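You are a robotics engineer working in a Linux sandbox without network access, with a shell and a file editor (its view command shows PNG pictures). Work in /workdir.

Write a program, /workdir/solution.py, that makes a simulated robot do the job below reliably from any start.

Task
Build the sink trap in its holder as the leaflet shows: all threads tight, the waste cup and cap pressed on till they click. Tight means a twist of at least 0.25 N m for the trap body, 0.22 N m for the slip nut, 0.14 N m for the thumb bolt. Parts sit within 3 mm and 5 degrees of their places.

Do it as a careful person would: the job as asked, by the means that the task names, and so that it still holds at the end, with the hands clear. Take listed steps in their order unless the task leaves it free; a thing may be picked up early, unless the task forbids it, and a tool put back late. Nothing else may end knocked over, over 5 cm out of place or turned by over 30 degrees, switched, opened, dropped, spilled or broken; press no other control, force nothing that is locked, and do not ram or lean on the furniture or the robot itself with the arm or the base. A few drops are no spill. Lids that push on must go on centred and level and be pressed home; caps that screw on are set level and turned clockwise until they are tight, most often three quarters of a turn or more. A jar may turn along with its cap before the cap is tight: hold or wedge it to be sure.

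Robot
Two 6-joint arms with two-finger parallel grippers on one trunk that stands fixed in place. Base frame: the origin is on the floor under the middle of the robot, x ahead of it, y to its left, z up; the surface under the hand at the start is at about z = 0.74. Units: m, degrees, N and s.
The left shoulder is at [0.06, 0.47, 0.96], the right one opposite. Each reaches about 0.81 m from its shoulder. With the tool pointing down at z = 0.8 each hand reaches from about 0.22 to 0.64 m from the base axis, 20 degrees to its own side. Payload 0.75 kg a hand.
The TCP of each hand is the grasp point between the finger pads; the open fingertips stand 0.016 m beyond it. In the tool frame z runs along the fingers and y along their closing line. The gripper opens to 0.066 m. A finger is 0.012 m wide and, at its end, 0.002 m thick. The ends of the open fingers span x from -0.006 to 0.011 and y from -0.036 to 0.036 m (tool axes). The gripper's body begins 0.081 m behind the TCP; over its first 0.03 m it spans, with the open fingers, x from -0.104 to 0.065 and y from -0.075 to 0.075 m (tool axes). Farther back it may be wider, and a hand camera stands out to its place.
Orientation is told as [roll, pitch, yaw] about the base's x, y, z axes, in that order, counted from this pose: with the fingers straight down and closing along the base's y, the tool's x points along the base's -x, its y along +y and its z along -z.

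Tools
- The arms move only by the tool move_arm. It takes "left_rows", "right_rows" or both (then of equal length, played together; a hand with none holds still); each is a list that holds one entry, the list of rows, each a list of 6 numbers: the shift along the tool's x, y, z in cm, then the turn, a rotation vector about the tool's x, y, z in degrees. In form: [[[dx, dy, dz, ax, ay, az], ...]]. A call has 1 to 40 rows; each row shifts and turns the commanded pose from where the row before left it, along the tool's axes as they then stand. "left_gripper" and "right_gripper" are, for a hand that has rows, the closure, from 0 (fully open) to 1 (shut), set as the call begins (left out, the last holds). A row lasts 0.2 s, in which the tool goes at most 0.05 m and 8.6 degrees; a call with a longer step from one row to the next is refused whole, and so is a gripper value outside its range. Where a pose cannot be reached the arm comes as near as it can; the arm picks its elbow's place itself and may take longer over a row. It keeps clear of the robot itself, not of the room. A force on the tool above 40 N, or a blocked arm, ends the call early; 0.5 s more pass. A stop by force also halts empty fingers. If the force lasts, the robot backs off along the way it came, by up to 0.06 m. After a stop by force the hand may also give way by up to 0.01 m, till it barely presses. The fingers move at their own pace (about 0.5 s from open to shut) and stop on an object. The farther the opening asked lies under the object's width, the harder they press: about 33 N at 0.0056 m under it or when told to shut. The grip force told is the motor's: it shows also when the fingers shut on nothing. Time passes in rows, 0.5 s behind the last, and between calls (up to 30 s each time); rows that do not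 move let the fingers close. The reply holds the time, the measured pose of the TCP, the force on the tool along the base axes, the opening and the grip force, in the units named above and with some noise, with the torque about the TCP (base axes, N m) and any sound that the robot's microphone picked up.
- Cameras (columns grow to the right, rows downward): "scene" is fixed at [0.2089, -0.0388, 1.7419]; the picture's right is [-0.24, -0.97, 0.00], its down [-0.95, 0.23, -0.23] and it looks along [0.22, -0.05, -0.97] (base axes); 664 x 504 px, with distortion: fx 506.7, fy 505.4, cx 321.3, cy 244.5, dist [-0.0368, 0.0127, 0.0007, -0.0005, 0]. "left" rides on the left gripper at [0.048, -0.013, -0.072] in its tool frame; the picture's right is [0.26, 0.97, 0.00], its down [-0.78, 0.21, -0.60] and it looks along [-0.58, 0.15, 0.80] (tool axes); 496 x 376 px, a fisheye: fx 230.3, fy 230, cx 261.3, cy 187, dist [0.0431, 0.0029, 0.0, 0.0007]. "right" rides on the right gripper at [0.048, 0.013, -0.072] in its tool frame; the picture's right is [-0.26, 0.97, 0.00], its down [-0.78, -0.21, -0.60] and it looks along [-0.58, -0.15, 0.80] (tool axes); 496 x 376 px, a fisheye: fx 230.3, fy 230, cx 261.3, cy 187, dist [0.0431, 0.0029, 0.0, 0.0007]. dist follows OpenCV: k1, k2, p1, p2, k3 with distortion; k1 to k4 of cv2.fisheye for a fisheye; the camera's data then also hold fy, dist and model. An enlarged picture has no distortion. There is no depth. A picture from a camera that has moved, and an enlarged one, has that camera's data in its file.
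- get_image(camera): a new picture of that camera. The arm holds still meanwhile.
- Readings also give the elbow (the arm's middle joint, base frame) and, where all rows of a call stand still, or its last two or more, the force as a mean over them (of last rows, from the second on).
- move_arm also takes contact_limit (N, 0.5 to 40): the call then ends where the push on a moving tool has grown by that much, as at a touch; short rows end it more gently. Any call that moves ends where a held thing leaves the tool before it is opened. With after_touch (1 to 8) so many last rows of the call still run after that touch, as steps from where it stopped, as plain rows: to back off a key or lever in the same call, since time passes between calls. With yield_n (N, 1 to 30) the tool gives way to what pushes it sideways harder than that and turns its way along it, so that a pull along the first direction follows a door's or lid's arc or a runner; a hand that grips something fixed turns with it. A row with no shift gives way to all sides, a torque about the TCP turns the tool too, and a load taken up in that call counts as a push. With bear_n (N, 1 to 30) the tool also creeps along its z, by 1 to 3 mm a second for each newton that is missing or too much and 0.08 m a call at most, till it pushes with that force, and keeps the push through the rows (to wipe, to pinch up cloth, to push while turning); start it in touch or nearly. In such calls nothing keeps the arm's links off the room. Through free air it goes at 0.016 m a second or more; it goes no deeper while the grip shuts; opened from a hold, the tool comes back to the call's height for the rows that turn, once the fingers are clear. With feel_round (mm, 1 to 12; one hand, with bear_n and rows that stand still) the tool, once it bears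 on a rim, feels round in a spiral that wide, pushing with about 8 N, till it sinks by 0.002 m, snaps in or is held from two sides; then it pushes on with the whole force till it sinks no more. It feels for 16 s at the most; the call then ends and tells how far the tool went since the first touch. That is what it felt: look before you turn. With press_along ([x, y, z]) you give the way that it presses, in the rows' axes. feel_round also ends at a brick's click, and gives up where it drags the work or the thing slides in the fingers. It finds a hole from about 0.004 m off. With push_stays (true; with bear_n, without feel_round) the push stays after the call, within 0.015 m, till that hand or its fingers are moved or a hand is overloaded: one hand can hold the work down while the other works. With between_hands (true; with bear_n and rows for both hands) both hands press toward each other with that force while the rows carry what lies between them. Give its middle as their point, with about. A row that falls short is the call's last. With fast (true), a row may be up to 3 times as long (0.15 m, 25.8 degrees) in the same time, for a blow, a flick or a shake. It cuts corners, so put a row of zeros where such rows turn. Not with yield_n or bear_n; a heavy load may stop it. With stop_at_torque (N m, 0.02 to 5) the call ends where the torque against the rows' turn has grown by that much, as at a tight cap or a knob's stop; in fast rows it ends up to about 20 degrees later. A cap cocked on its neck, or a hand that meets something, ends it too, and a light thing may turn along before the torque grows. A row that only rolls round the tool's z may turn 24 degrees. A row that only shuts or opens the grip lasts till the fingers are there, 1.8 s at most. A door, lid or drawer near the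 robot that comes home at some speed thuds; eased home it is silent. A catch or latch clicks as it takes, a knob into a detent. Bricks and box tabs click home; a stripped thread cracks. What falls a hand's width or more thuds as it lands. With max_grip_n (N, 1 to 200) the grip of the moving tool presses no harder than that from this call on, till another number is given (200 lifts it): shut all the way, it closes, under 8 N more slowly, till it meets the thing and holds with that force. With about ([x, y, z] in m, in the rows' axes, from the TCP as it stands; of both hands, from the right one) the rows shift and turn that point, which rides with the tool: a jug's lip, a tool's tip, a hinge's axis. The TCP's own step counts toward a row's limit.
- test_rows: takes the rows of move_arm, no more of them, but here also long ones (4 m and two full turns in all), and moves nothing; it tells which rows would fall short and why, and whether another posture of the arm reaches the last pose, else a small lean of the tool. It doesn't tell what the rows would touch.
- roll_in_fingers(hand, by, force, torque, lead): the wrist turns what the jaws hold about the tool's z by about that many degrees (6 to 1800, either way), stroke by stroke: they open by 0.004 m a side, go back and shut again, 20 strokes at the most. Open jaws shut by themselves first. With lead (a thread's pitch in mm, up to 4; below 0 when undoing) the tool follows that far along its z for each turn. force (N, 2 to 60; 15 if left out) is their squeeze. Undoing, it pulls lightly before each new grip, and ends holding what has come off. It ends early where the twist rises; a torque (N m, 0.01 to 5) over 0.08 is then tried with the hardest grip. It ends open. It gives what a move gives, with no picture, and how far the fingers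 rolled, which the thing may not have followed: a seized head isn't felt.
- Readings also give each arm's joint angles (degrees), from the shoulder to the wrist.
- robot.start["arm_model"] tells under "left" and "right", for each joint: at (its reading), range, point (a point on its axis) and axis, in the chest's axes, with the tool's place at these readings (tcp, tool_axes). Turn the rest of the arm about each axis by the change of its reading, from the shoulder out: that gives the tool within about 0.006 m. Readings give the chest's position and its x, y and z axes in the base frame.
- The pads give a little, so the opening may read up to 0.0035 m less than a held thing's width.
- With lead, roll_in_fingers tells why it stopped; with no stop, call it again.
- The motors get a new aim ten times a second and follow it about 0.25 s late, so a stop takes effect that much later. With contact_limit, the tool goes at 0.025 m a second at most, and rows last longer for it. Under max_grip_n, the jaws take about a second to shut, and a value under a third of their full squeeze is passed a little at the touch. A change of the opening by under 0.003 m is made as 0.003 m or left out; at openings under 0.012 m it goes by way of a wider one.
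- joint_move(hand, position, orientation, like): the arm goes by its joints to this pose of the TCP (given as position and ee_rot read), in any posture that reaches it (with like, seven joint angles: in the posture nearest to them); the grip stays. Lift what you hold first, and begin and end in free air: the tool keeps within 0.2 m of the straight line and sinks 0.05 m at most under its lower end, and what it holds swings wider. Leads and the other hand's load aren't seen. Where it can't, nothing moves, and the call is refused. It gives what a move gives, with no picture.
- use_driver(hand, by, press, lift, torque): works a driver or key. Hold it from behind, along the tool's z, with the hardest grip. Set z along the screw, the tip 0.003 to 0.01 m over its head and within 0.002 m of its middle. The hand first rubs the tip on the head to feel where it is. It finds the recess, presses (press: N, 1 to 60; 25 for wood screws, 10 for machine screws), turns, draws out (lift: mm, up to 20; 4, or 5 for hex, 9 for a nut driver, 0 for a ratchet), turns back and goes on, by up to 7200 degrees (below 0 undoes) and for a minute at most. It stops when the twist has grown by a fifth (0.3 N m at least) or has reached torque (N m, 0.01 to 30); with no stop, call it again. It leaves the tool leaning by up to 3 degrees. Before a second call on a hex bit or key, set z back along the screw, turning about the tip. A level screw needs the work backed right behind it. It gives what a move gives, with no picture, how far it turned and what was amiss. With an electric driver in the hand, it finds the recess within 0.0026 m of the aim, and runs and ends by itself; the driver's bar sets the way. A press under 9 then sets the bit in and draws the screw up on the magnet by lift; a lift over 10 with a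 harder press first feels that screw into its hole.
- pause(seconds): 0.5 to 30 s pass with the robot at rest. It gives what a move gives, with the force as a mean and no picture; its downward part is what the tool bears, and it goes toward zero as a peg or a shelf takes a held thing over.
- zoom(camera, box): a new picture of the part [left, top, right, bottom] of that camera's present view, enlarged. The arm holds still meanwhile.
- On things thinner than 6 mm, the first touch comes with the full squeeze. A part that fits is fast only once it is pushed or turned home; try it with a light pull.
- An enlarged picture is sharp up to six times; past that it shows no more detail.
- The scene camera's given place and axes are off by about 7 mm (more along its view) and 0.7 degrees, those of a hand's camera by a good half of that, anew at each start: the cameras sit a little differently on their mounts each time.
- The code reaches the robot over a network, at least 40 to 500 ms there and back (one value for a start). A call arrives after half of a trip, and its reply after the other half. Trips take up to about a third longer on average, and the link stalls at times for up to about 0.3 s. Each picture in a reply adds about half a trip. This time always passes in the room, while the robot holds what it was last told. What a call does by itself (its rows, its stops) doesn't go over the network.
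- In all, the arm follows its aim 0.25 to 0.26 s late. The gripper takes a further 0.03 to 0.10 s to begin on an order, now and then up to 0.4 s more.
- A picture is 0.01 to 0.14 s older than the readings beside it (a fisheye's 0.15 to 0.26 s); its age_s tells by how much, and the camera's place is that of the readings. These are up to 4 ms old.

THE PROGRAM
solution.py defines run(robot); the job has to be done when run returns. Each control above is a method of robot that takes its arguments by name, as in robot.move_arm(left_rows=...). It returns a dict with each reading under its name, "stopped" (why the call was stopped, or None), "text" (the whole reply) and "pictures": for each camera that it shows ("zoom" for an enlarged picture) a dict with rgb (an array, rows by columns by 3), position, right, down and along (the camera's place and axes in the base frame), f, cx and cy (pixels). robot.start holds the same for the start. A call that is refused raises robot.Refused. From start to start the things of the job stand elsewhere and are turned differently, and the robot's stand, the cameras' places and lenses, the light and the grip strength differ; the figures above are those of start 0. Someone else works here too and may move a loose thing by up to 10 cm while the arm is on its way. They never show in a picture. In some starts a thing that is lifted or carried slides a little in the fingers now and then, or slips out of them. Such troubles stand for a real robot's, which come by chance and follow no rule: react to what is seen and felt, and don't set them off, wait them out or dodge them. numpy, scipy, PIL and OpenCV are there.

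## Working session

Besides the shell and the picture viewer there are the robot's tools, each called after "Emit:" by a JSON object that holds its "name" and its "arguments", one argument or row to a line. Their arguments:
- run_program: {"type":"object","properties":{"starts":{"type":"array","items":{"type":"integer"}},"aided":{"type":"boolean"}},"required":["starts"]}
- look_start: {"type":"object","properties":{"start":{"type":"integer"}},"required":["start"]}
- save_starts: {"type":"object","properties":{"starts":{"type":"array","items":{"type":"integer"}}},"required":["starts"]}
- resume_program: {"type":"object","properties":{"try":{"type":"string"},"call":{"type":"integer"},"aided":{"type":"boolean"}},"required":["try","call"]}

Start 0 reads:
clock: 0.0
left_position: [0.3515, 0.0383, 0.9601]
left_ee_rot: [0.7, 0.5, 0.0]
left_ft_force: [-1.0, -0.1, 0.1]
left_ft_torque: [-0.02, -0.02, 0.0]
left_width: 0.0659
left_grip_force: 0.2
left_joint angles: [55.9, 35.9, 0.0, 55.7, 0.1, 89.3, 55.9]
left_elbow: [0.1861, 0.2841, 1.168]
right_position: [0.3999, -0.3187, 1.0598]
right_ee_rot: [-0.3, 0.5, 0.0]
right_ft_force: [-0.2, -0.8, 0.4]
right_ft_torque: [0.02, -0.04, 0.01]
right_width: 0.0659
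right_grip_force: 0.0
right_joint angles: [24.1, 2.8, 0.0, 86.7, -0.1, 91.1, 24.0]
right_elbow: [0.1281, -0.4399, 1.2571]
chest position: [-0.0, -0.0, 0.9601]
chest axes: [[1.0, 0.0, 0.0], [0.0, 1.0, 0.0], [0.0, 0.0, 1.0]]
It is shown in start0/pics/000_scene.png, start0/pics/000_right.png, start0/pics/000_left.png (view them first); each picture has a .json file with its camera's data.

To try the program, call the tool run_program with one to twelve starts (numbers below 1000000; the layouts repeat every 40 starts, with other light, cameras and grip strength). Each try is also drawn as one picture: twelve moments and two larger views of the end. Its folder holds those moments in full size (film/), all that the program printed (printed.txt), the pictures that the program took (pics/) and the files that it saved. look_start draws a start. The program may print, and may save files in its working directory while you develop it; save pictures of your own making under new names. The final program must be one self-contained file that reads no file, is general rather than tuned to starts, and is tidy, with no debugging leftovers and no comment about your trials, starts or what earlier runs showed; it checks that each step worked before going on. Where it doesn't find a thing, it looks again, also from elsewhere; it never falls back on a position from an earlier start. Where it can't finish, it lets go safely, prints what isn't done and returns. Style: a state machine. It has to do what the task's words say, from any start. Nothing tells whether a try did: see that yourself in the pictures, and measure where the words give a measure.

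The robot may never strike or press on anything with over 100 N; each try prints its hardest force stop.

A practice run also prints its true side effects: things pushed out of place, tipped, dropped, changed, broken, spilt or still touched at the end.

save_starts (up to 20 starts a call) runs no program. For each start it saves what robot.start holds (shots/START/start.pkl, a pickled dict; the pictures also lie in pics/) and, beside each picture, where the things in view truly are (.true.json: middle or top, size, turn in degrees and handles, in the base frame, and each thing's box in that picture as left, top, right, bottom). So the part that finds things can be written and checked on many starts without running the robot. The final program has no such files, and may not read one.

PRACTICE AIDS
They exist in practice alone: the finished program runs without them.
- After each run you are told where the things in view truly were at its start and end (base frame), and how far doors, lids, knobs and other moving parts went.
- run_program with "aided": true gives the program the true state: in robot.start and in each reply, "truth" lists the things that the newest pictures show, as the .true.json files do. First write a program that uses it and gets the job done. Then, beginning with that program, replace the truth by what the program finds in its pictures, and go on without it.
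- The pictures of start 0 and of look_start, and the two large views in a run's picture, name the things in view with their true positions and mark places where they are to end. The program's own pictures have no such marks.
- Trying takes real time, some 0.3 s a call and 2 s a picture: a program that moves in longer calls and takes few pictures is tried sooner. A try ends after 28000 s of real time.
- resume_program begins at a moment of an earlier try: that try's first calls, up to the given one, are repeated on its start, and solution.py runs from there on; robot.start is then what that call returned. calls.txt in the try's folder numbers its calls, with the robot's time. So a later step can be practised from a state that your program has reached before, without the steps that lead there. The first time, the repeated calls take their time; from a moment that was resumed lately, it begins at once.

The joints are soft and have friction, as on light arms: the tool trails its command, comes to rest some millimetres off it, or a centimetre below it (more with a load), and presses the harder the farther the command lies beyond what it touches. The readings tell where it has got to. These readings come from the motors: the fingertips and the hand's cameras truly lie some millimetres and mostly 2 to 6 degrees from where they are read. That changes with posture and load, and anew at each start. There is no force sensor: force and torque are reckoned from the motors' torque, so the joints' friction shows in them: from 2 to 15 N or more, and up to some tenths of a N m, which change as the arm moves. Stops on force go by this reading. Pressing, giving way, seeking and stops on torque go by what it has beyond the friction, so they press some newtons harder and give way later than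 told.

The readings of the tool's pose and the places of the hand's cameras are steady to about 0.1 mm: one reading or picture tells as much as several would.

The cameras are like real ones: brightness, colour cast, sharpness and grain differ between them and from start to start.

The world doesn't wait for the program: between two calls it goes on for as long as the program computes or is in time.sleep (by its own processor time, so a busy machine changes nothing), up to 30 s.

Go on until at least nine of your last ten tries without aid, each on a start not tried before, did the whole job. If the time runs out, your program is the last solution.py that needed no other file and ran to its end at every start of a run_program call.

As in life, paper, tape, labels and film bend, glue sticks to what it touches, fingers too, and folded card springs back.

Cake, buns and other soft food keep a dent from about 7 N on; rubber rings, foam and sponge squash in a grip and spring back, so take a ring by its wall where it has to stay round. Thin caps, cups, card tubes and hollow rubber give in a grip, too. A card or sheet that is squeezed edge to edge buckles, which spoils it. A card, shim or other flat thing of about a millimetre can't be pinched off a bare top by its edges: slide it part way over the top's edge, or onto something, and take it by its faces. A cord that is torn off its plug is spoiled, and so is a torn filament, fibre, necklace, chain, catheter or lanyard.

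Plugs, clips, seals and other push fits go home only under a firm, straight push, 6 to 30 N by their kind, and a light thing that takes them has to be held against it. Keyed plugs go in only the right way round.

```bash
cd /workdir; ls -laR . | head -50; cat start0/pics/*.json
```

```text
.:
total 16
drwxr-xr-x  4 agent agent 4096 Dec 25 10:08 .
drwxr-xr-x 22 root  root  4096 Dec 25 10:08 ..
drwxr-xr-x  2 agent agent 4096 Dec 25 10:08 pics
drwxr-xr-x  3 agent agent 4096 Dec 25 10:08 start0

./pics:
total 8
drwxr-xr-x 2 agent agent 4096 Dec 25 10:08 .
drwxr-xr-x 4 agent agent 4096 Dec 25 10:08 ..

./start0:
total 12
drwxr-xr-x 3 agent agent 4096 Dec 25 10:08 .
drwxr-xr-x 4 agent agent 4096 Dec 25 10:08 ..
drwxr-xr-x 2 agent agent 4096 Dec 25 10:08 pics

./start0/pics:
total 1040
drwxr-xr-x 2 agent agent   4096 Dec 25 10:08 .
drwxr-xr-x 3 agent agent   4096 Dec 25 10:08 ..
-rw-r--r-- 1 agent agent    269 Jan  1  1970 000_left.json
-rw-r--r-- 1 agent agent 241640 Jan  1  1970 000_left.png
-rw-r--r-- 1 agent agent    273 Jan  1  1970 000_right.json
-rw-r--r-- 1 agent agent 290106 Jan  1  1970 000_right.png
-rw-r--r-- 1 agent agent    279 Jan  1  1970 000_scene.json
-rw-r--r-- 1 agent agent 511489 Jan  1  1970 000_scene.png
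{"position": [0.3034, 0.0252, 1.0321], "right": [-0.2555, 0.9667, 0.014], "down": [0.7802, 0.1976, 0.5934], "along": [0.5709, 0.1625, -0.8048], "f": 230.3, "cx": 261.3, "cy": 187.0, "fy": 230.0, "dist": [0.0431, 0.0029, 0.0, 0.0007], "model": "fisheye", "age_s": 0.229}{"position": [0.3513, -0.3055, 1.1336], "right": [0.2558, 0.9667, -0.0063], "down": [0.7798, -0.2026, 0.5923], "along": [0.5713, -0.1564, -0.8057], "f": 230.3, "cx": 261.3, "cy": 187.0, "fy": 230.0, "dist": [0.0431, 0.0029, 0.0, 0.0007], "model": "fisheye", "age_s": 0.225}{"position": [0.2089, -0.0388, 1.7419], "right": [-0.2358, -0.9718, 0.0], "down": [-0.9462, 0.2296, -0.2281], "along": [0.2216, -0.0538, -0.9736], "f": 506.7, "cx": 321.3, "cy": 244.5, "fy": 505.4, "dist": [-0.0368, 0.0127, 0.0007, -0.0005, 0], "model": "radial", "age_s": 0.083}
```

View /workdir/start0/pics/000_scene.png

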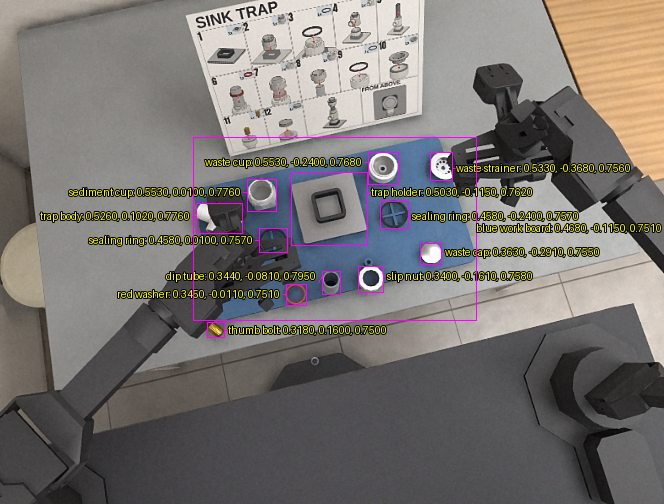

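View /workdir/start0/pics/000_right.png

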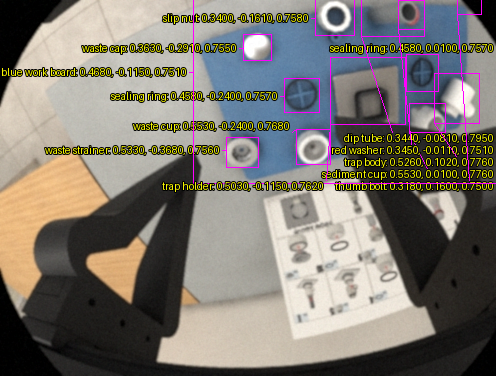

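View /workdir/start0/pics/000_left.png

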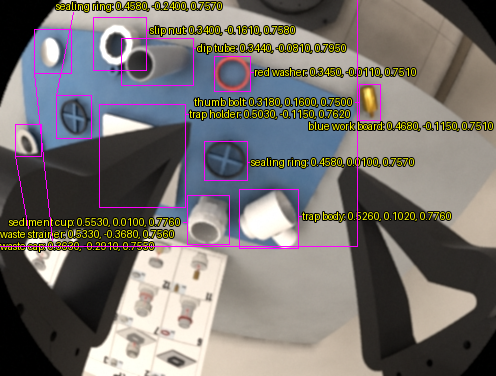

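Emit:
{"name": "save_starts", "arguments": {
  "starts": [0,1,2,3,4,5,6,7,8,9,10,11,12,13,14,15,16,17,18,19]
}}

```text
shots/0: start.pkl, pics/000_scene.true.json, pics/000_right.true.json, pics/000_left.true.json
shots/1: start.pkl, pics/000_scene.true.json, pics/000_right.true.json, pics/000_left.true.json
shots/2: start.pkl, pics/000_scene.true.json, pics/000_right.true.json, pics/000_left.true.json
shots/3: start.pkl, pics/000_scene.true.json, pics/000_right.true.json, pics/000_left.true.json
shots/4: start.pkl, pics/000_scene.true.json, pics/000_right.true.json, pics/000_left.true.json
shots/5: start.pkl, pics/000_scene.true.json, pics/000_right.true.json, pics/000_left.true.json
shots/6: start.pkl, pics/000_scene.true.json, pics/000_right.true.json, pics/000_left.true.json
shots/7: start.pkl, pics/000_scene.true.json, pics/000_right.true.json, pics/000_left.true.json
shots/8: start.pkl, pics/000_scene.true.json, pics/000_right.true.json, pics/000_left.true.json
shots/9: start.pkl, pics/000_scene.true.json, pics/000_right.true.json, pics/000_left.true.json
shots/10: start.pkl, pics/000_scene.true.json, pics/000_right.true.json, pics/000_left.true.json
shots/11: start.pkl, pics/000_scene.true.json, pics/000_right.true.json, pics/000_left.true.json
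shots/12: start.pkl, pics/000_scene.true.json, pics/000_right.true.json, pics/000_left.true.json
shots/13: start.pkl, pics/000_scene.true.json, pics/000_right.true.json, pics/000_left.true.json
shots/14: start.pkl, pics/000_scene.true.json, pics/000_right.true.json, pics/000_left.true.json
shots/15: start.pkl, pics/000_scene.true.json, pics/000_right.true.json, pics/000_left.true.json
shots/16: start.pkl, pics/000_scene.true.json, pics/000_right.true.json, pics/000_left.true.json
shots/17: start.pkl, pics/000_scene.true.json, pics/000_right.true.json, pics/000_left.true.json
shots/18: start.pkl, pics/000_scene.true.json, pics/000_right.true.json, pics/000_left.true.json
shots/19: start.pkl, pics/000_scene.true.json, pics/000_right.true.json, pics/000_left.true.json
```

```bash
cd /workdir; nproc; free -g; python3 -V; python3 -c "import cv2,scipy,numpy;print(cv2.__version__,scipy.__version__,numpy.__version__)"; pip list 2>/dev/null; ls shots shots/0 shots/0/pics; cat shots/0/pics/*scene.true.json
```

```text
2
               total        used        free      shared  buff/cache   available
Mem:               3           0           3           0           0           3
Swap:              0           0           0
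Python 3.13.15
4.12.0 1.16.1 2.3.5
shots:
0
1
10
11
12
13
14
15
16
17
18
19
2
3
4
5
6
7
8
9

shots/0:
pics
start.pkl

shots/0/pics:
000_left.json
000_left.png
000_left.true.json
000_right.json
000_right.png
000_right.true.json
000_scene.json
000_scene.png
000_scene.true.json
{"time_s": 0.0, "things": [{"name": "sediment cup", "centre": [0.553, 0.01, 0.776], "size": [0.056, 0.056, 0.056], "yaw": -90.0, "tilt": 0, "foot_top_z": [0.748, 0.804], "box": [247, 179, 276, 211]}, {"name": "sealing ring", "centre": [0.458, 0.01, 0.757], "size": [0.056, 0.056, 0.004], "yaw": -90.0, "tilt": 0, "foot_top_z": [0.755, 0.759], "box": [259, 228, 287, 252]}, {"name": "dip tube", "centre": [0.344, -0.081, 0.795], "size": [0.031, 0.031, 0.095], "yaw": 86.0, "tilt": 0, "foot_top_z": [0.748, 0.843], "box": [322, 271, 340, 294]}, {"name": "red washer", "centre": [0.345, -0.011, 0.751], "size": [0.039, 0.039, 0.007], "yaw": -49.0, "tilt": 0, "foot_top_z": [0.748, 0.755], "box": [286, 284, 306, 305]}, {"name": "sealing ring", "centre": [0.458, -0.24, 0.757], "size": [0.056, 0.056, 0.004], "yaw": -90.0, "tilt": 0, "foot_top_z": [0.755, 0.759], "box": [380, 201, 408, 228]}, {"name": "waste strainer", "centre": [0.533, -0.368, 0.756], "size": [0.059, 0.059, 0.017], "yaw": 129.0, "tilt": 0, "foot_top_z": [0.748, 0.765], "box": [430, 152, 452, 180]}, {"name": "trap body", "centre": [0.526, 0.102, 0.776], "size": [0.056, 0.086, 0.068], "yaw": 51.0, "tilt": 90, "foot_top_z": [0.748, 0.804], "box": [196, 203, 242, 233]}, {"name": "slip nut", "centre": [0.34, -0.161, 0.758], "size": [0.048, 0.048, 0.02], "yaw": 0.0, "tilt": 0, "foot_top_z": [0.748, 0.768], "box": [358, 266, 383, 292]}, {"name": "waste cup", "centre": [0.553, -0.24, 0.768], "size": [0.056, 0.056, 0.041], "yaw": -90.0, "tilt": 0, "foot_top_z":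 [0.748, 0.789], "box": [368, 152, 398, 184]}, {"name": "thumb bolt", "centre": [0.318, 0.16, 0.75], "size": [0.02, 0.02, 0.042], "yaw": 129.0, "tilt": 90, "foot_top_z": [0.736, 0.764], "box": [207, 322, 224, 337]}, {"name": "waste cap", "centre": [0.363, -0.291, 0.755], "size": [0.042, 0.042, 0.014], "yaw": 10.0, "tilt": 0, "foot_top_z": [0.748, 0.762], "box": [420, 243, 441, 264]}, {"name": "blue work board", "centre": [0.468, -0.115, 0.751], "size": [0.53, 0.28, 0.022], "yaw": -90.0, "tilt": 0, "foot_top_z": [0.74, 0.762], "box": [193, 137, 476, 320]}, {"name": "trap holder", "centre": [0.503, -0.115, 0.762], "size": [0.13, 0.13, 0.028], "yaw": -90.0, "tilt": 0, "foot_top_z": [0.748, 0.776], "box": [291, 172, 367, 245]}]}
```

```bash
cd /workdir; python3 -c "
import pickle,pprint
s=pickle.load(open('shots/0/start.pkl','rb'))
for k,v in s.items():
    if k=='pictures':
        for c,p in v.items(): print(c,{a:(b if a!='rgb' else b.shape) for a,b in p.items()})
    else: print(k,':',v)
"
python3 -c "
from PIL import Image
ims=[Image.open(f'shots/{i}/pics/000_scene.png') for i in range(6)]
W,H=ims[0].size
o=Image.new('RGB',(W*3,H*2))
for i,m in enumerate(ims):o.paste(m,((i%3)*W,(i//3)*H))
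o.save('/tmp/m.png')
"
```

```text
stopped : None
text : clock: 0.0
left_position: [0.3515, 0.0383, 0.9601]
left_ee_rot: [0.7, 0.5, 0.0]
left_ft_force: [-1.0, -0.1, 0.1]
left_ft_torque: [-0.02, -0.02, 0.0]
left_width: 0.0659
left_grip_force: 0.2
left_joint angles: [55.9, 35.9, 0.0, 55.7, 0.1, 89.3, 55.9]
left_elbow: [0.1861, 0.2841, 1.168]
right_position: [0.3999, -0.3187, 1.0598]
right_ee_rot: [-0.3, 0.5, 0.0]
right_ft_force: [-0.2, -0.8, 0.4]
right_ft_torque: [0.02, -0.04, 0.01]
right_width: 0.0659
right_grip_force: 0.0
right_joint angles: [24.1, 2.8, 0.0, 86.7, -0.1, 91.1, 24.0]
right_elbow: [0.1281, -0.4399, 1.2571]
chest position: [-0.0, -0.0, 0.9601]
chest axes: [[1.0, 0.0, 0.0], [0.0, 1.0, 0.0], [0.0, 0.0, 1.0]]
clock : 0.0
left_position : [0.3515, 0.0383, 0.9601]
left_ee_rot : [0.7, 0.5, 0.0]
left_ft_force : [-1.0, -0.1, 0.1]
left_ft_torque : [-0.02, -0.02, 0.0]
left_width : 0.0659
left_grip_force : 0.2
left_joint angles : [55.9, 35.9, 0.0, 55.7, 0.1, 89.3, 55.9]
left_elbow : [0.1861, 0.2841, 1.168]
right_position : [0.3999, -0.3187, 1.0598]
right_ee_rot : [-0.3, 0.5, 0.0]
right_ft_force : [-0.2, -0.8, 0.4]
right_ft_torque : [0.02, -0.04, 0.01]
right_width : 0.0659
right_grip_force : 0.0
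right_joint angles : [24.1, 2.8, 0.0, 86.7, -0.1, 91.1, 24.0]
right_elbow : [0.1281, -0.4399, 1.2571]
chest position : [-0.0, -0.0, 0.9601]
chest axes : [[1.0, 0.0, 0.0], [0.0, 1.0, 0.0], [0.0, 0.0, 1.0]]
scene {'position': array([ 0.2089, -0.0388,  1.7419]), 'right': array([-0.2358, -0.9718,  0.    ]), 'down': array([-0.9462,  0.2296, -0.2281]), 'along': array([ 0.2216, -0.0538, -0.9736]), 'f': 506.7, 'cx': 321.3, 'cy': 244.5, 'fy': 505.4, 'dist': array([-0.0368,  0.0127,  0.0007, -0.0005,  0.    ]), 'model': 'radial', 'age_s': 0.083, 'rgb': (504, 664, 3)}
right {'position': array([ 0.3513, -0.3055,  1.1336]), 'right': array([ 0.2558,  0.9667, -0.0063]), 'down': array([ 0.7798, -0.2026,  0.5923]), 'along': array([ 0.5713, -0.1564, -0.8057]), 'f': 230.3, 'cx': 261.3, 'cy': 187.0, 'fy': 230.0, 'dist': array([0.0431, 0.0029, 0.    , 0.0007]), 'model': 'fisheye', 'age_s': 0.225, 'rgb': (376, 496, 3)}
left {'position': array([0.3034, 0.0252, 1.0321]), 'right': array([-0.2555,  0.9667,  0.014 ]), 'down': array([0.7802, 0.1976, 0.5934]), 'along': array([ 0.5709,  0.1625, -0.8048]), 'f': 230.3, 'cx': 261.3, 'cy': 187.0, 'fy': 230.0, 'dist': array([0.0431, 0.0029, 0.    , 0.0007]), 'model': 'fisheye', 'age_s': 0.229, 'rgb': (376, 496, 3)}
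arm_model : {'left': {'at': [55.95, 35.89, 0.0, 55.68, 0.06, 89.32, 55.91], 'range': [[-175.0, 175.0], [-104.0, 70.0], [0.0, 0.0], [2.0, 178.0], [-175.0, 175.0], [-105.0, 126.0], [-175.0, 175.0]], 'point': [[0.06, 0.47, -0.048], [0.06, 0.47, 0.0], [0.06, 0.47, 0.0], [0.1855, 0.2843, 0.2081], [0.2975, 0.1187, 0.2026], [0.3534, 0.0358, 0.1999], [0.3524, 0.0371, 0.0952]], 'axis': [[0.0, 0.0, -1.0], [0.8285, 0.56, 0.0], [0.0, 0.0, 0.0], [0.8285, 0.56, 0.0], [-0.5598, 0.8282, 0.0274], [0.8285, 0.56, -0.0011], [0.0096, -0.0123, 0.9999]], 'slides': [False, False, False, False, False, False, False], 'tcp': [0.3516, 0.0383, 0.0002], 'tool_axes': [[-1.0, -0.0002, 0.0088], [0.0, 0.9999, 0.0123], [-0.0088, 0.0123, -0.9999]]}, 'right': {'at': [24.05, 2.78, 0.0, 86.71, -0.05, 91.09, 23.96], 'range': [[-175.0, 175.0], [-104.0, 70.0], [0.0, 0.0], [2.0, 178.0], [-175.0, 175.0], [-105.0, 126.0], [-175.0, 175.0]], 'point': [[0.06, -0.47, -0.0481], [0.06, -0.47, 0.0], [0.06, -0.47, 0.0], [0.1276, -0.4398, 0.2968], [0.3102, -0.3583, 0.2986], [0.4015, -0.3176, 0.2995], [0.4006, -0.3181, 0.1947]], 'axis': [[0.0, 0.0, 1.0], [-0.4076, 0.9132, 0.0], [0.0, 0.0, 0.0], [-0.4076, 0.9132, 0.0], [0.9131, 0.4076, 0.009], [-0.4076, 0.9132, -0.0009], [-0.0088, -0.0049, -0.9999]], 'slides': [False, False, False, False, False, False, False], 'tcp': [0.3999, -0.3186, 0.0997], 'tool_axes': [[-1.0, -0.0007, 0.008], [-0.0008, 1.0, -0.0049], [-0.008, -0.0049, -1.0]]}}
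```

View /tmp/m.png

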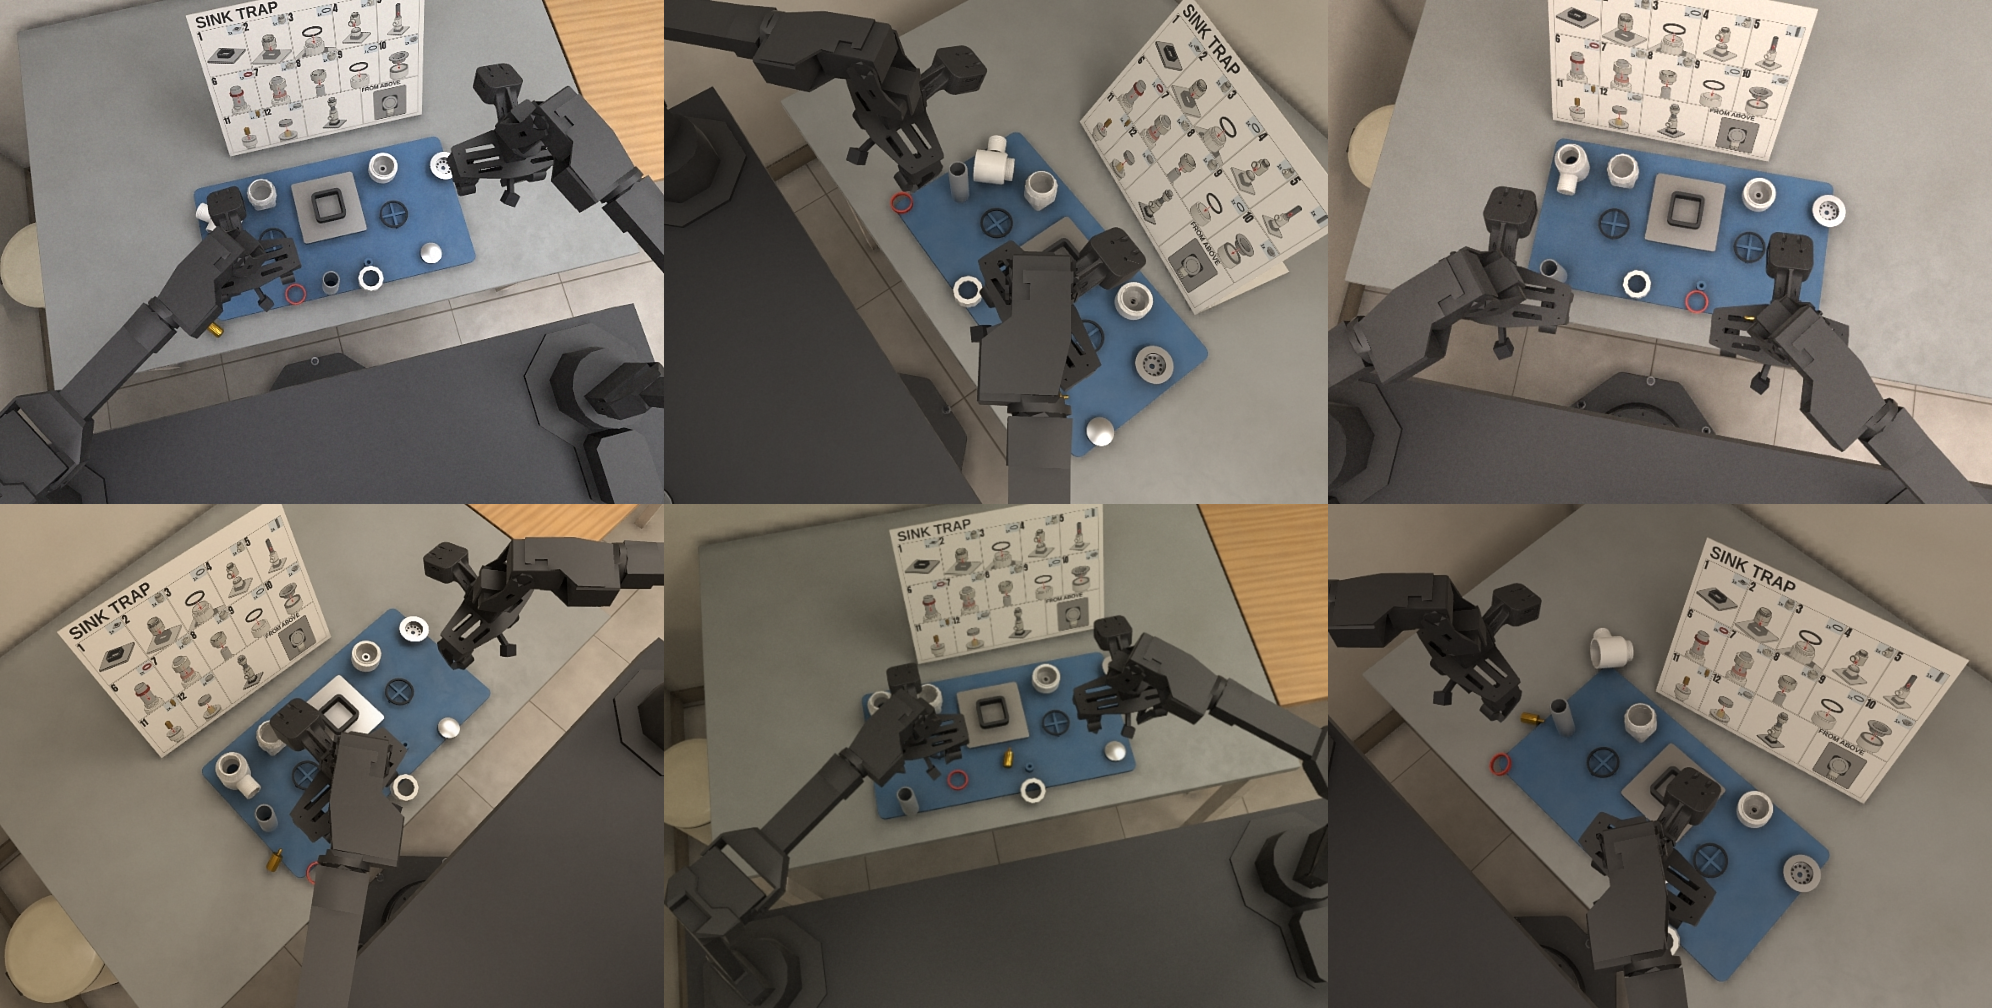

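Emit:
{"name": "save_starts", "arguments": {
  "starts": [20,21,22,23,24,25,26,27,28,29,30,31,32,33,34,35,36,37,38,39]
}}

```text
shots/20: start.pkl, pics/000_scene.true.json, pics/000_right.true.json, pics/000_left.true.json
shots/21: start.pkl, pics/000_scene.true.json, pics/000_right.true.json, pics/000_left.true.json
shots/22: start.pkl, pics/000_scene.true.json, pics/000_right.true.json, pics/000_left.true.json
shots/23: start.pkl, pics/000_scene.true.json, pics/000_right.true.json, pics/000_left.true.json
shots/24: start.pkl, pics/000_scene.true.json, pics/000_right.true.json, pics/000_left.true.json
shots/25: start.pkl, pics/000_scene.true.json, pics/000_right.true.json, pics/000_left.true.json
shots/26: start.pkl, pics/000_scene.true.json, pics/000_right.true.json, pics/000_left.true.json
shots/27: start.pkl, pics/000_scene.true.json, pics/000_right.true.json, pics/000_left.true.json
shots/28: start.pkl, pics/000_scene.true.json, pics/000_right.true.json, pics/000_left.true.json
shots/29: start.pkl, pics/000_scene.true.json, pics/000_right.true.json, pics/000_left.true.json
shots/30: start.pkl, pics/000_scene.true.json, pics/000_right.true.json, pics/000_left.true.json
shots/31: start.pkl, pics/000_scene.true.json, pics/000_right.true.json, pics/000_left.true.json
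shots/32: start.pkl, pics/000_scene.true.json, pics/000_right.true.json, pics/000_left.true.json
shots/33: start.pkl, pics/000_scene.true.json, pics/000_right.true.json, pics/000_left.true.json
shots/34: start.pkl, pics/000_scene.true.json, pics/000_right.true.json, pics/000_left.true.json
shots/35: start.pkl, pics/000_scene.true.json, pics/000_right.true.json, pics/000_left.true.json
shots/36: start.pkl, pics/000_scene.true.json, pics/000_right.true.json, pics/000_left.true.json
shots/37: start.pkl, pics/000_scene.true.json, pics/000_right.true.json, pics/000_left.true.json
shots/38: start.pkl, pics/000_scene.true.json, pics/000_right.true.json, pics/000_left.true.json
shots/39: start.pkl, pics/000_scene.true.json, pics/000_right.true.json, pics/000_left.true.json
```

```bash
cd /workdir; cat > tab.py <<'E'
import json,pickle,collections
T={}
for s in range(40):
    d={}
    for c in ['scene','left','right']:
        for t in json.load(open(f'shots/{s}/pics/000_{c}.true.json'))['things']:
            n=t['name']
            if n=='sealing ring': n+=' L' if t['centre'][1]>-0.115 else ' R'
            d[n]=t
    T[s]=d
pickle.dump(T,open('T.pkl','wb'))
names=sorted({n for d in T.values() for n in d})
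for n in names:
    print(n, T[0].get(n,{}).get('size'))
    out=[]
    for s in range(40):
        t=T[s].get(n)
        if t: out.append(f"{s}:{t['centre'][0]*1000:.0f},{t['centre'][1]*1000:.0f},{t['centre'][2]*1000:.0f} y{t['yaw']:.0f} t{t['tilt']}")
        else: out.append(f'{s}:-')
    print(' | '.join(out))
E
python3 tab.py
cat > solution.py <<'E'
import numpy as np
from PIL import Image
def run(robot):
    for i,b in enumerate([[185,0,305,90],[300,0,430,90],[200,70,320,160],[310,50,430,140]]):
        r=robot.zoom(camera='scene',box=b)
        print(r['text'])
        print({k:(v if k!='rgb' else v.shape) for k,v in r['pictures']['zoom'].items()})
    print([m for m in dir(robot)])
E
```

```text
blue work board [0.53, 0.28, 0.022]
0:468,-115,751 y-90 t0 | 1:468,-15,751 y-90 t0 | 2:518,-15,751 y-90 t0 | 3:468,-65,751 y-90 t0 | 4:468,-15,751 y-90 t0 | 5:468,-15,751 y-90 t0 | 6:418,-65,751 y-90 t0 | 7:418,-115,751 y-90 t0 | 8:418,35,751 y-90 t0 | 9:418,-65,751 y-90 t0 | 10:418,-65,751 y-90 t0 | 11:468,35,751 y-90 t0 | 12:418,-15,751 y-90 t0 | 13:468,-15,751 y-90 t0 | 14:468,-115,751 y-90 t0 | 15:418,-65,751 y-90 t0 | 16:468,-65,751 y-90 t0 | 17:418,-65,751 y-90 t0 | 18:468,-15,751 y-90 t0 | 19:468,-115,751 y-90 t0 | 20:418,-65,751 y-90 t0 | 21:468,-15,751 y-90 t0 | 22:418,-65,751 y-90 t0 | 23:468,-115,751 y-90 t0 | 24:468,-15,751 y-90 t0 | 25:468,-115,751 y-90 t0 | 26:518,35,751 y-90 t0 | 27:418,-165,751 y-90 t0 | 28:468,-15,751 y-90 t0 | 29:468,-15,751 y-90 t0 | 30:468,-15,751 y-90 t0 | 31:518,-115,751 y-90 t0 | 32:468,-65,751 y-90 t0 | 33:468,-15,751 y-90 t0 | 34:418,-15,751 y-90 t0 | 35:418,-65,751 y-90 t0 | 36:468,-115,751 y-90 t0 | 37:468,-15,751 y-90 t0 | 38:418,-15,751 y-90 t0 | 39:468,-115,751 y-90 t0
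dip tube [0.031, 0.031, 0.095]
0:344,-81,795 y86 t0 | 1:439,196,795 y-115 t0 | 2:396,191,795 y28 t0 | 3:441,171,795 y176 t0 | 4:338,184,795 y-66 t0 | 5:459,206,795 y100 t0 | 6:372,155,795 y-94 t0 | 7:401,87,795 y-88 t0 | 8:391,297,795 y-128 t0 | 9:303,-26,795 y100 t0 | 10:282,-102,795 y-84 t0 | 11:347,121,795 y69 t0 | 12:310,159,795 y-108 t0 | 13:367,-139,795 y180 t0 | 14:357,217,756 y179 t90 | 15:375,169,795 y75 t0 | 16:379,191,795 y76 t0 | 17:293,-58,795 y-105 t0 | 18:402,318,756 y-178 t90 | 19:386,220,756 y-92 t90 | 20:306,-80,795 y-144 t0 | 21:367,243,795 y51 t0 | 22:339,131,795 y-160 t0 | 23:368,8,795 y0 t0 | 24:451,227,795 y-100 t0 | 25:485,217,756 y1 t90 | 26:422,41,795 y12 t0 | 27:396,55,795 y-179 t0 | 28:355,249,795 y-107 t0 | 29:346,220,795 y-122 t0 | 30:443,195,795 y-72 t0 | 31:403,124,795 y-16 t0 | 32:368,137,795 y-40 t0 | 33:351,123,795 y-146 t0 | 34:284,-13,795 y28 t0 | 35:347,120,795 y-22 t0 | 36:347,-67,795 y145 t0 | 37:411,244,795 y-139 t0 | 38:392,209,795 y170 t0 | 39:397,144,795 y107 t0
red washer [0.039, 0.039, 0.007]
0:345,-11,751 y-49 t0 | 1:344,243,751 y-177 t0 | 2:394,-62,751 y34 t0 | 3:316,168,748 y48 t15 | 4:377,82,751 y8 t0 | 5:332,241,749 y121 t18 | 6:271,97,749 y-129 t18 | 7:329,116,751 y-28 t0 | 8:271,-4,749 y70 t18 | 9:318,65,751 y-90 t0 | 10:267,45,749 y61 t15 | 11:326,-103,751 y-47 t23 | 12:277,248,748 y-64 t15 | 13:343,133,751 y-50 t0 | 14:407,90,751 y-84 t0 | 15:288,127,751 y-78 t0 | 16:354,42,751 y163 t0 | 17:271,100,749 y158 t18 | 18:323,173,750 y-78 t20 | 19:314,-26,748 y-54 t14 | 20:286,127,751 y92 t0 | 21:323,-68,750 y-124 t19 | 22:405,141,751 y-164 t0 | 23:332,-192,751 y-86 t0 | 24:345,136,751 y11 t0 | 25:451,88,751 y17 t0 | 26:445,228,751 y-153 t0 | 27:290,-186,751 y180 t0 | 28:384,148,751 y99 t0 | 29:437,186,751 y64 t0 | 30:336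,2,751 y-170 t0 | 31:503,113,751 y-142 t0 | 32:404,-100,751 y-95 t0 | 33:323,-199,750 y112 t20 | 34:322,66,751 y-118 t0 | 35:383,191,751 y-119 t0 | 36:400,84,751 y-14 t0 | 37:379,89,751 y-6 t0 | 38:277,188,751 y54 t24 | 39:389,18,751 y109 t0
sealing ring L [0.056, 0.056, 0.004]
0:458,10,757 y-90 t0 | 1:458,110,757 y-90 t0 | 2:508,110,757 y-90 t0 | 3:458,60,757 y-90 t0 | 4:458,110,757 y-90 t0 | 5:458,110,757 y-90 t0 | 6:408,60,757 y-90 t0 | 7:408,10,757 y-90 t0 | 8:408,-90,757 y-90 t0 | 9:408,60,757 y-90 t0 | 10:408,60,757 y-90 t0 | 11:458,-90,757 y-90 t0 | 12:408,110,757 y-90 t0 | 13:458,110,757 y-90 t0 | 14:458,10,757 y-90 t0 | 15:408,60,757 y-90 t0 | 16:458,60,757 y-90 t0 | 17:408,60,757 y-90 t0 | 18:458,110,757 y-90 t0 | 19:458,10,757 y-90 t0 | 20:408,60,757 y-90 t0 | 21:458,110,757 y-90 t0 | 22:408,60,757 y-90 t0 | 23:458,10,757 y-90 t0 | 24:458,110,757 y-90 t0 | 25:458,10,757 y-90 t0 | 26:508,-90,757 y-90 t0 | 27:408,-40,757 y-90 t0 | 28:458,110,757 y-90 t0 | 29:458,110,757 y-90 t0 | 30:458,110,757 y-90 t0 | 31:508,10,757 y-90 t0 | 32:458,60,757 y-90 t0 | 33:458,110,757 y-90 t0 | 34:408,110,757 y-90 t0 | 35:408,60,757 y-90 t0 | 36:458,10,757 y-90 t0 | 37:458,110,757 y-90 t0 | 38:408,110,757 y-90 t0 | 39:458,10,757 y-90 t0
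sealing ring R [0.056, 0.056, 0.004]
0:458,-240,757 y-90 t0 | 1:458,-140,757 y-90 t0 | 2:508,-140,757 y-90 t0 | 3:458,-190,757 y-90 t0 | 4:458,-140,757 y-90 t0 | 5:458,-140,757 y-90 t0 | 6:408,-190,757 y-90 t0 | 7:408,-240,757 y-90 t0 | 8:- | 9:408,-190,757 y-90 t0 | 10:408,-190,757 y-90 t0 | 11:- | 12:408,-140,757 y-90 t0 | 13:458,-140,757 y-90 t0 | 14:458,-240,757 y-90 t0 | 15:408,-190,757 y-90 t0 | 16:458,-190,757 y-90 t0 | 17:408,-190,757 y-90 t0 | 18:458,-140,757 y-90 t0 | 19:458,-240,757 y-90 t0 | 20:408,-190,757 y-90 t0 | 21:458,-140,757 y-90 t0 | 22:408,-190,757 y-90 t0 | 23:458,-240,757 y-90 t0 | 24:458,-140,757 y-90 t0 | 25:458,-240,757 y-90 t0 | 26:- | 27:408,-290,757 y-90 t0 | 28:458,-140,757 y-90 t0 | 29:458,-140,757 y-90 t0 | 30:458,-140,757 y-90 t0 | 31:508,-240,757 y-90 t0 | 32:458,-190,757 y-90 t0 | 33:458,-140,757 y-90 t0 | 34:408,-140,757 y-90 t0 | 35:408,-190,757 y-90 t0 | 36:458,-240,757 y-90 t0 | 37:458,-140,757 y-90 t0 | 38:408,-140,757 y-90 t0 | 39:458,-240,757 y-90 t0
sediment cup [0.056, 0.056, 0.056]
0:553,10,776 y-90 t0 | 1:553,110,776 y-90 t0 | 2:603,110,776 y-90 t0 | 3:553,60,776 y-90 t0 | 4:553,110,776 y-90 t0 | 5:553,110,776 y-90 t0 | 6:484,78,776 y6 t0 | 7:498,42,776 y84 t0 | 8:503,160,776 y-90 t0 | 9:503,60,776 y-90 t0 | 10:503,60,776 y-90 t0 | 11:553,160,776 y-90 t0 | 12:503,110,776 y-90 t0 | 13:547,134,776 y94 t0 | 14:553,10,776 y-90 t0 | 15:503,60,776 y-90 t0 | 16:553,79,776 y-15 t0 | 17:503,60,776 y-90 t0 | 18:558,140,776 y77 t0 | 19:553,10,776 y-90 t0 | 20:487,59,776 y-107 t0 | 21:553,110,776 y-90 t0 | 22:496,108,776 y-17 t0 | 23:538,20,776 y-30 t0 | 24:553,110,776 y-90 t0 | 25:580,9,776 y167 t0 | 26:589,154,776 y176 t0 | 27:503,-40,776 y-90 t0 | 28:553,110,776 y-90 t0 | 29:553,110,776 y-90 t0 | 30:553,110,776 y-90 t0 | 31:586,18,776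 y94 t0 | 32:566,56,776 y120 t0 | 33:635,243,772 y-99 t12 | 34:528,104,776 y-86 t0 | 35:503,60,776 y-90 t0 | 36:553,10,776 y-90 t0 | 37:553,110,776 y-90 t0 | 38:503,110,776 y-90 t0 | 39:553,10,776 y-90 t0
sink trap leaflet None
0:- | 1:- | 2:- | 3:- | 4:- | 5:- | 6:687,6,873 y-86 t0 | 7:701,-130,873 y-83 t0 | 8:- | 9:691,-108,873 y-94 t0 | 10:686,10,873 y-89 t0 | 11:- | 12:704,16,873 y-85 t0 | 13:724,-78,873 y-91 t0 | 14:- | 15:- | 16:755,-91,873 y-94 t0 | 17:694,35,873 y-87 t0 | 18:770,-47,873 y-84 t0 | 19:- | 20:676,-75,873 y-90 t0 | 21:- | 22:701,-25,873 y-98 t0 | 23:747,-142,873 y-95 t0 | 24:723,-15,873 y-90 t0 | 25:- | 26:- | 27:700,-189,873 y-83 t0 | 28:- | 29:- | 30:- | 31:- | 32:- | 33:- | 34:719,-48,873 y-88 t0 | 35:708,-101,873 y-91 t0 | 36:753,-173,873 y-85 t0 | 37:- | 38:693,99,873 y-85 t0 | 39:763,-93,873 y-87 t0
slip nut [0.048, 0.048, 0.02]
0:340,-161,758 y0 t0 | 1:345,34,758 y-172 t0 | 2:405,48,758 y-118 t0 | 3:317,-54,756 y-147 t14 | 4:324,-60,757 y-32 t18 | 5:313,-171,755 y-21 t12 | 6:309,-12,758 y47 t0 | 7:323,-70,758 y-90 t0 | 8:291,82,758 y24 t0 | 9:294,145,758 y-89 t0 | 10:323,-20,758 y-90 t0 | 11:379,-20,758 y-59 t0 | 12:288,19,758 y-110 t0 | 13:312,-36,755 y-16 t12 | 14:361,-237,758 y75 t0 | 15:329,34,758 y76 t0 | 16:336,-64,758 y-12 t0 | 17:282,209,755 y-139 t11 | 18:346,238,758 y91 t2 | 19:379,-110,758 y-14 t0 | 20:306,2,758 y-18 t0 | 21:319,76,756 y-153 t15 | 22:290,-157,758 y-123 t0 | 23:361,-122,758 y-56 t0 | 24:382,228,758 y-35 t0 | 25:340,-78,758 y20 t0 | 26:369,-142,756 y-142 t15 | 27:303,59,758 y157 t0 | 28:313,87,755 y145 t12 | 29:391,-191,758 y-3 t0 | 30:319,212,756 y71 t15 | 31:395,-135,758 y-107 t0 | 32:322,-34,757 y145 t17 | 33:319,-69,756 y-159 t15 | 34:322,-113,758 y-53 t0 | 35:336,-58,758 y-141 t0 | 36:317,-181,756 y-106 t14 | 37:373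,30,758 y-90 t0 | 38:295,-140,758 y109 t0 | 39:319,-18,756 y74 t15
thumb bolt [0.02, 0.02, 0.042]
0:318,160,750 y129 t90 | 1:357,-187,758 y112 t90 | 2:381,-158,758 y16 t90 | 3:384,206,756 y74 t113 | 4:402,-28,758 y80 t90 | 5:431,265,750 y29 t91 | 6:289,-334,758 y-18 t89 | 7:296,10,758 y2 t90 | 8:286,-90,758 y-141 t90 | 9:285,-108,758 y4 t90 | 10:339,134,758 y89 t90 | 11:457,-183,758 y46 t90 | 12:347,-196,758 y148 t90 | 13:326,-226,759 y159 t122 | 14:435,153,758 y36 t89 | 15:278,-207,758 y-53 t89 | 16:360,-142,758 y52 t90 | 17:314,-6,758 y41 t90 | 18:318,-129,750 y98 t92 | 19:313,-155,750 y-110 t91 | 20:350,67,758 y-13 t90 | 21:352,164,758 y8 t90 | 22:337,-70,758 y103 t90 | 23:324,-303,757 y-157 t114 | 24:388,-165,758 y56 t90 | 25:351,-250,758 y-93 t90 | 26:515,-204,758 y3 t90 | 27:348,-457,750 y-65 t90 | 28:486,-224,758 y31 t90 | 29:366,153,758 y60 t90 | 30:504,-303,750 y-78 t90 | 31:515,-371,758 y23 t91 | 32:391,-310,758 y-44 t90 | 33:335,179,758 y32 t90 | 34:349,166,758 y-148 t90 | 35:292,-292,758 y142 t90 | 36:398,-146,758 y99 t90 | 37:332,-176,758 y-158 t90 | 38:255,-339,750 y-112 t90 | 39:281,67,750 y-10 t90
trap body [0.056, 0.086, 0.068]
0:526,102,776 y51 t90 | 1:524,205,776 y43 t90 | 2:588,205,782 y-90 t0 | 3:538,155,782 y-90 t0 | 4:538,205,782 y-90 t0 | 5:628,263,768 y17 t109 | 6:496,182,776 y-30 t90 | 7:490,139,776 y77 t90 | 8:488,255,782 y-90 t0 | 9:490,188,776 y67 t90 | 10:475,155,776 y-58 t90 | 11:530,281,776 y1 t90 | 12:471,216,776 y-82 t90 | 13:560,252,776 y91 t90 | 14:562,137,776 y127 t90 | 15:490,183,773 y-140 t90 | 16:584,202,776 y43 t90 | 17:521,195,776 y78 t90 | 18:549,265,773 y74 t80 | 19:525,130,776 y-135 t90 | 20:501,190,776 y-178 t90 | 21:547,215,776 y8 t90 | 22:504,217,768 y133 t108 | 23:541,155,776 y55 t90 | 24:621,239,768 y177 t90 | 25:544,166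,768 y119 t113 | 26:588,255,782 y-90 t0 | 27:481,64,776 y86 t90 | 28:512,206,776 y-169 t90 | 29:541,238,776 y-154 t90 | 30:660,238,768 y126 t90 | 31:594,164,774 y90 t79 | 32:538,155,782 y-90 t0 | 33:565,152,776 y-167 t90 | 34:468,190,776 y12 t90 | 35:499,231,766 y75 t99 | 36:538,105,782 y-90 t0 | 37:569,209,776 y145 t90 | 38:479,215,776 y-159 t90 | 39:529,99,776 y90 t90
trap holder [0.13, 0.13, 0.028]
0:503,-115,762 y-90 t0 | 1:503,-15,762 y-90 t0 | 2:553,-15,762 y-90 t0 | 3:503,-65,762 y-90 t0 | 4:503,-15,762 y-90 t0 | 5:503,-15,762 y-90 t0 | 6:453,-65,762 y-90 t0 | 7:453,-115,762 y-90 t0 | 8:453,35,762 y-90 t0 | 9:453,-65,762 y-90 t0 | 10:453,-65,762 y-90 t0 | 11:503,35,762 y-90 t0 | 12:453,-15,762 y-90 t0 | 13:503,-15,762 y-90 t0 | 14:503,-115,762 y-90 t0 | 15:453,-65,762 y-90 t0 | 16:503,-65,762 y-90 t0 | 17:453,-65,762 y-90 t0 | 18:503,-15,762 y-90 t0 | 19:503,-115,762 y-90 t0 | 20:453,-65,762 y-90 t0 | 21:503,-15,762 y-90 t0 | 22:453,-65,762 y-90 t0 | 23:503,-115,762 y-90 t0 | 24:503,-15,762 y-90 t0 | 25:503,-115,762 y-90 t0 | 26:553,35,762 y-90 t0 | 27:453,-165,762 y-90 t0 | 28:503,-15,762 y-90 t0 | 29:503,-15,762 y-90 t0 | 30:503,-15,762 y-90 t0 | 31:553,-115,762 y-90 t0 | 32:503,-65,762 y-90 t0 | 33:503,-15,762 y-90 t0 | 34:453,-15,762 y-90 t0 | 35:453,-65,762 y-90 t0 | 36:503,-115,762 y-90 t0 | 37:503,-15,762 y-90 t0 | 38:453,-15,762 y-90 t0 | 39:503,-115,762 y-90 t0
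waste cap [0.042, 0.042, 0.014]
0:363,-291,755 y10 t0 | 1:382,-267,755 y19 t0 | 2:369,-270,753 y-83 t17 | 3:339,-203,755 y50 t0 | 4:372,-243,755 y-166 t0 | 5:384,-92,755 y-15 t0 | 6:342,-211,755 y-172 t0 | 7:321,-223,755 y47 t0 | 8:303,-185,755 y167 t0 | 9:418,-293,755 y47 t0 | 10:324,-250,755 y-169 t0 | 11:334,-231,753 y20 t18 | 12:288,-269,755 y-46 t0 | 13:390,-19,755 y-60 t0 | 14:366,-391,752 y-180 t16 | 15:426,-311,755 y13 t0 | 16:336,-230,755 y104 t0 | 17:304,-224,755 y-127 t0 | 18:326,-294,752 y-38 t14 | 19:378,-302,755 y127 t0 | 20:299,-202,755 y86 t0 | 21:373,-204,755 y-56 t0 | 22:394,-336,753 y85 t19 | 23:427,-368,755 y162 t0 | 24:325,-146,754 y87 t23 | 25:365,-392,752 y-119 t15 | 26:408,-222,755 y-103 t0 | 27:311,-277,755 y-165 t0 | 28:425,-256,755 y5 t0 | 29:482,-234,755 y-156 t0 | 30:339,-284,753 y-127 t19 | 31:440,-249,755 y-11 t0 | 32:320,-247,753 y56 t17 | 33:443,-217,755 y131 t0 | 34:405,-210,755 y-2 t0 | 35:338,-240,755 y39 t0 | 36:362,-312,755 y56 t0 | 37:321,-48,753 y-31 t18 | 38:370,-285,754 y-15 t19 | 39:389,-196,755 y-173 t0
waste cup [0.056, 0.056, 0.041]
0:553,-240,768 y-90 t0 | 1:553,-140,768 y-90 t0 | 2:603,-140,768 y-90 t0 | 3:553,-190,768 y-90 t0 | 4:553,-140,768 y-90 t0 | 5:568,-138,768 y134 t0 | 6:503,-190,768 y-90 t0 | 7:503,-240,768 y-90 t0 | 8:503,-90,768 y-90 t0 | 9:503,-190,768 y-90 t0 | 10:503,-190,768 y-90 t0 | 11:535,-86,768 y-11 t0 | 12:503,-140,768 y-90 t0 | 13:564,-144,768 y100 t0 | 14:553,-240,768 y-90 t0 | 15:528,-193,768 y3 t0 | 16:544,-236,768 y47 t0 | 17:503,-190,768 y-90 t0 | 18:566,-200,768 y-125 t0 | 19:553,-240,768 y-90 t0 | 20:531,-206,768 y6 t0 | 21:553,-140,768 y-90 t0 | 22:503,-190,768 y-90 t0 | 23:572,-245,768 y-22 t0 | 24:577,-165,768 y26 t0 | 25:553,-240,768 y-90 t0 | 26:611,-144,768 y71 t0 | 27:502,-315,768 y174 t0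 | 28:540,-167,768 y-173 t0 | 29:553,-140,768 y-90 t0 | 30:540,-143,768 y5 t0 | 31:603,-240,768 y-90 t0 | 32:553,-190,768 y-90 t0 | 33:553,-140,768 y-90 t0 | 34:503,-140,768 y-90 t0 | 35:503,-190,768 y-90 t0 | 36:553,-240,768 y-90 t0 | 37:532,-179,768 y-87 t0 | 38:503,-140,768 y-90 t0 | 39:574,-283,768 y-91 t0
waste strainer [0.059, 0.059, 0.017]
0:533,-368,756 y129 t0 | 1:515,-238,756 y-28 t0 | 2:599,-272,756 y28 t0 | 3:533,-312,756 y176 t0 | 4:554,-291,754 y92 t18 | 5:542,-261,756 y-112 t0 | 6:473,-293,756 y-146 t0 | 7:476,-322,756 y35 t0 | 8:519,-192,756 y16 t0 | 9:502,-300,756 y-139 t0 | 10:480,-295,756 y45 t0 | 11:553,-180,756 y-90 t0 | 12:498,-251,756 y93 t0 | 13:573,-291,753 y-103 t17 | 14:570,-366,756 y-33 t0 | 15:518,-296,756 y-113 t0 | 16:542,-335,755 y86 t24 | 17:503,-280,756 y-90 t0 | 18:530,-285,755 y-92 t24 | 19:515,-333,756 y119 t0 | 20:483,-318,756 y72 t0 | 21:567,-221,756 y-22 t0 | 22:513,-321,756 y12 t0 | 23:571,-352,756 y76 t0 | 24:592,-294,753 y-30 t15 | 25:673,-375,748 y18 t0 | 26:666,-243,753 y-160 t15 | 27:483,-434,756 y169 t25 | 28:554,-255,756 y75 t0 | 29:573,-249,756 y-72 t0 | 30:604,-279,756 y-141 t0 | 31:596,-360,756 y166 t0 | 32:571,-276,756 y109 t0 | 33:553,-230,756 y-90 t0 | 34:489,-256,756 y90 t0 | 35:528,-276,756 y91 t0 | 36:545,-365,756 y-60 t0 | 37:551,-294,753 y-74 t15 | 38:490,-278,756 y53 t0 | 39:616,-381,754 y-146 t21
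```

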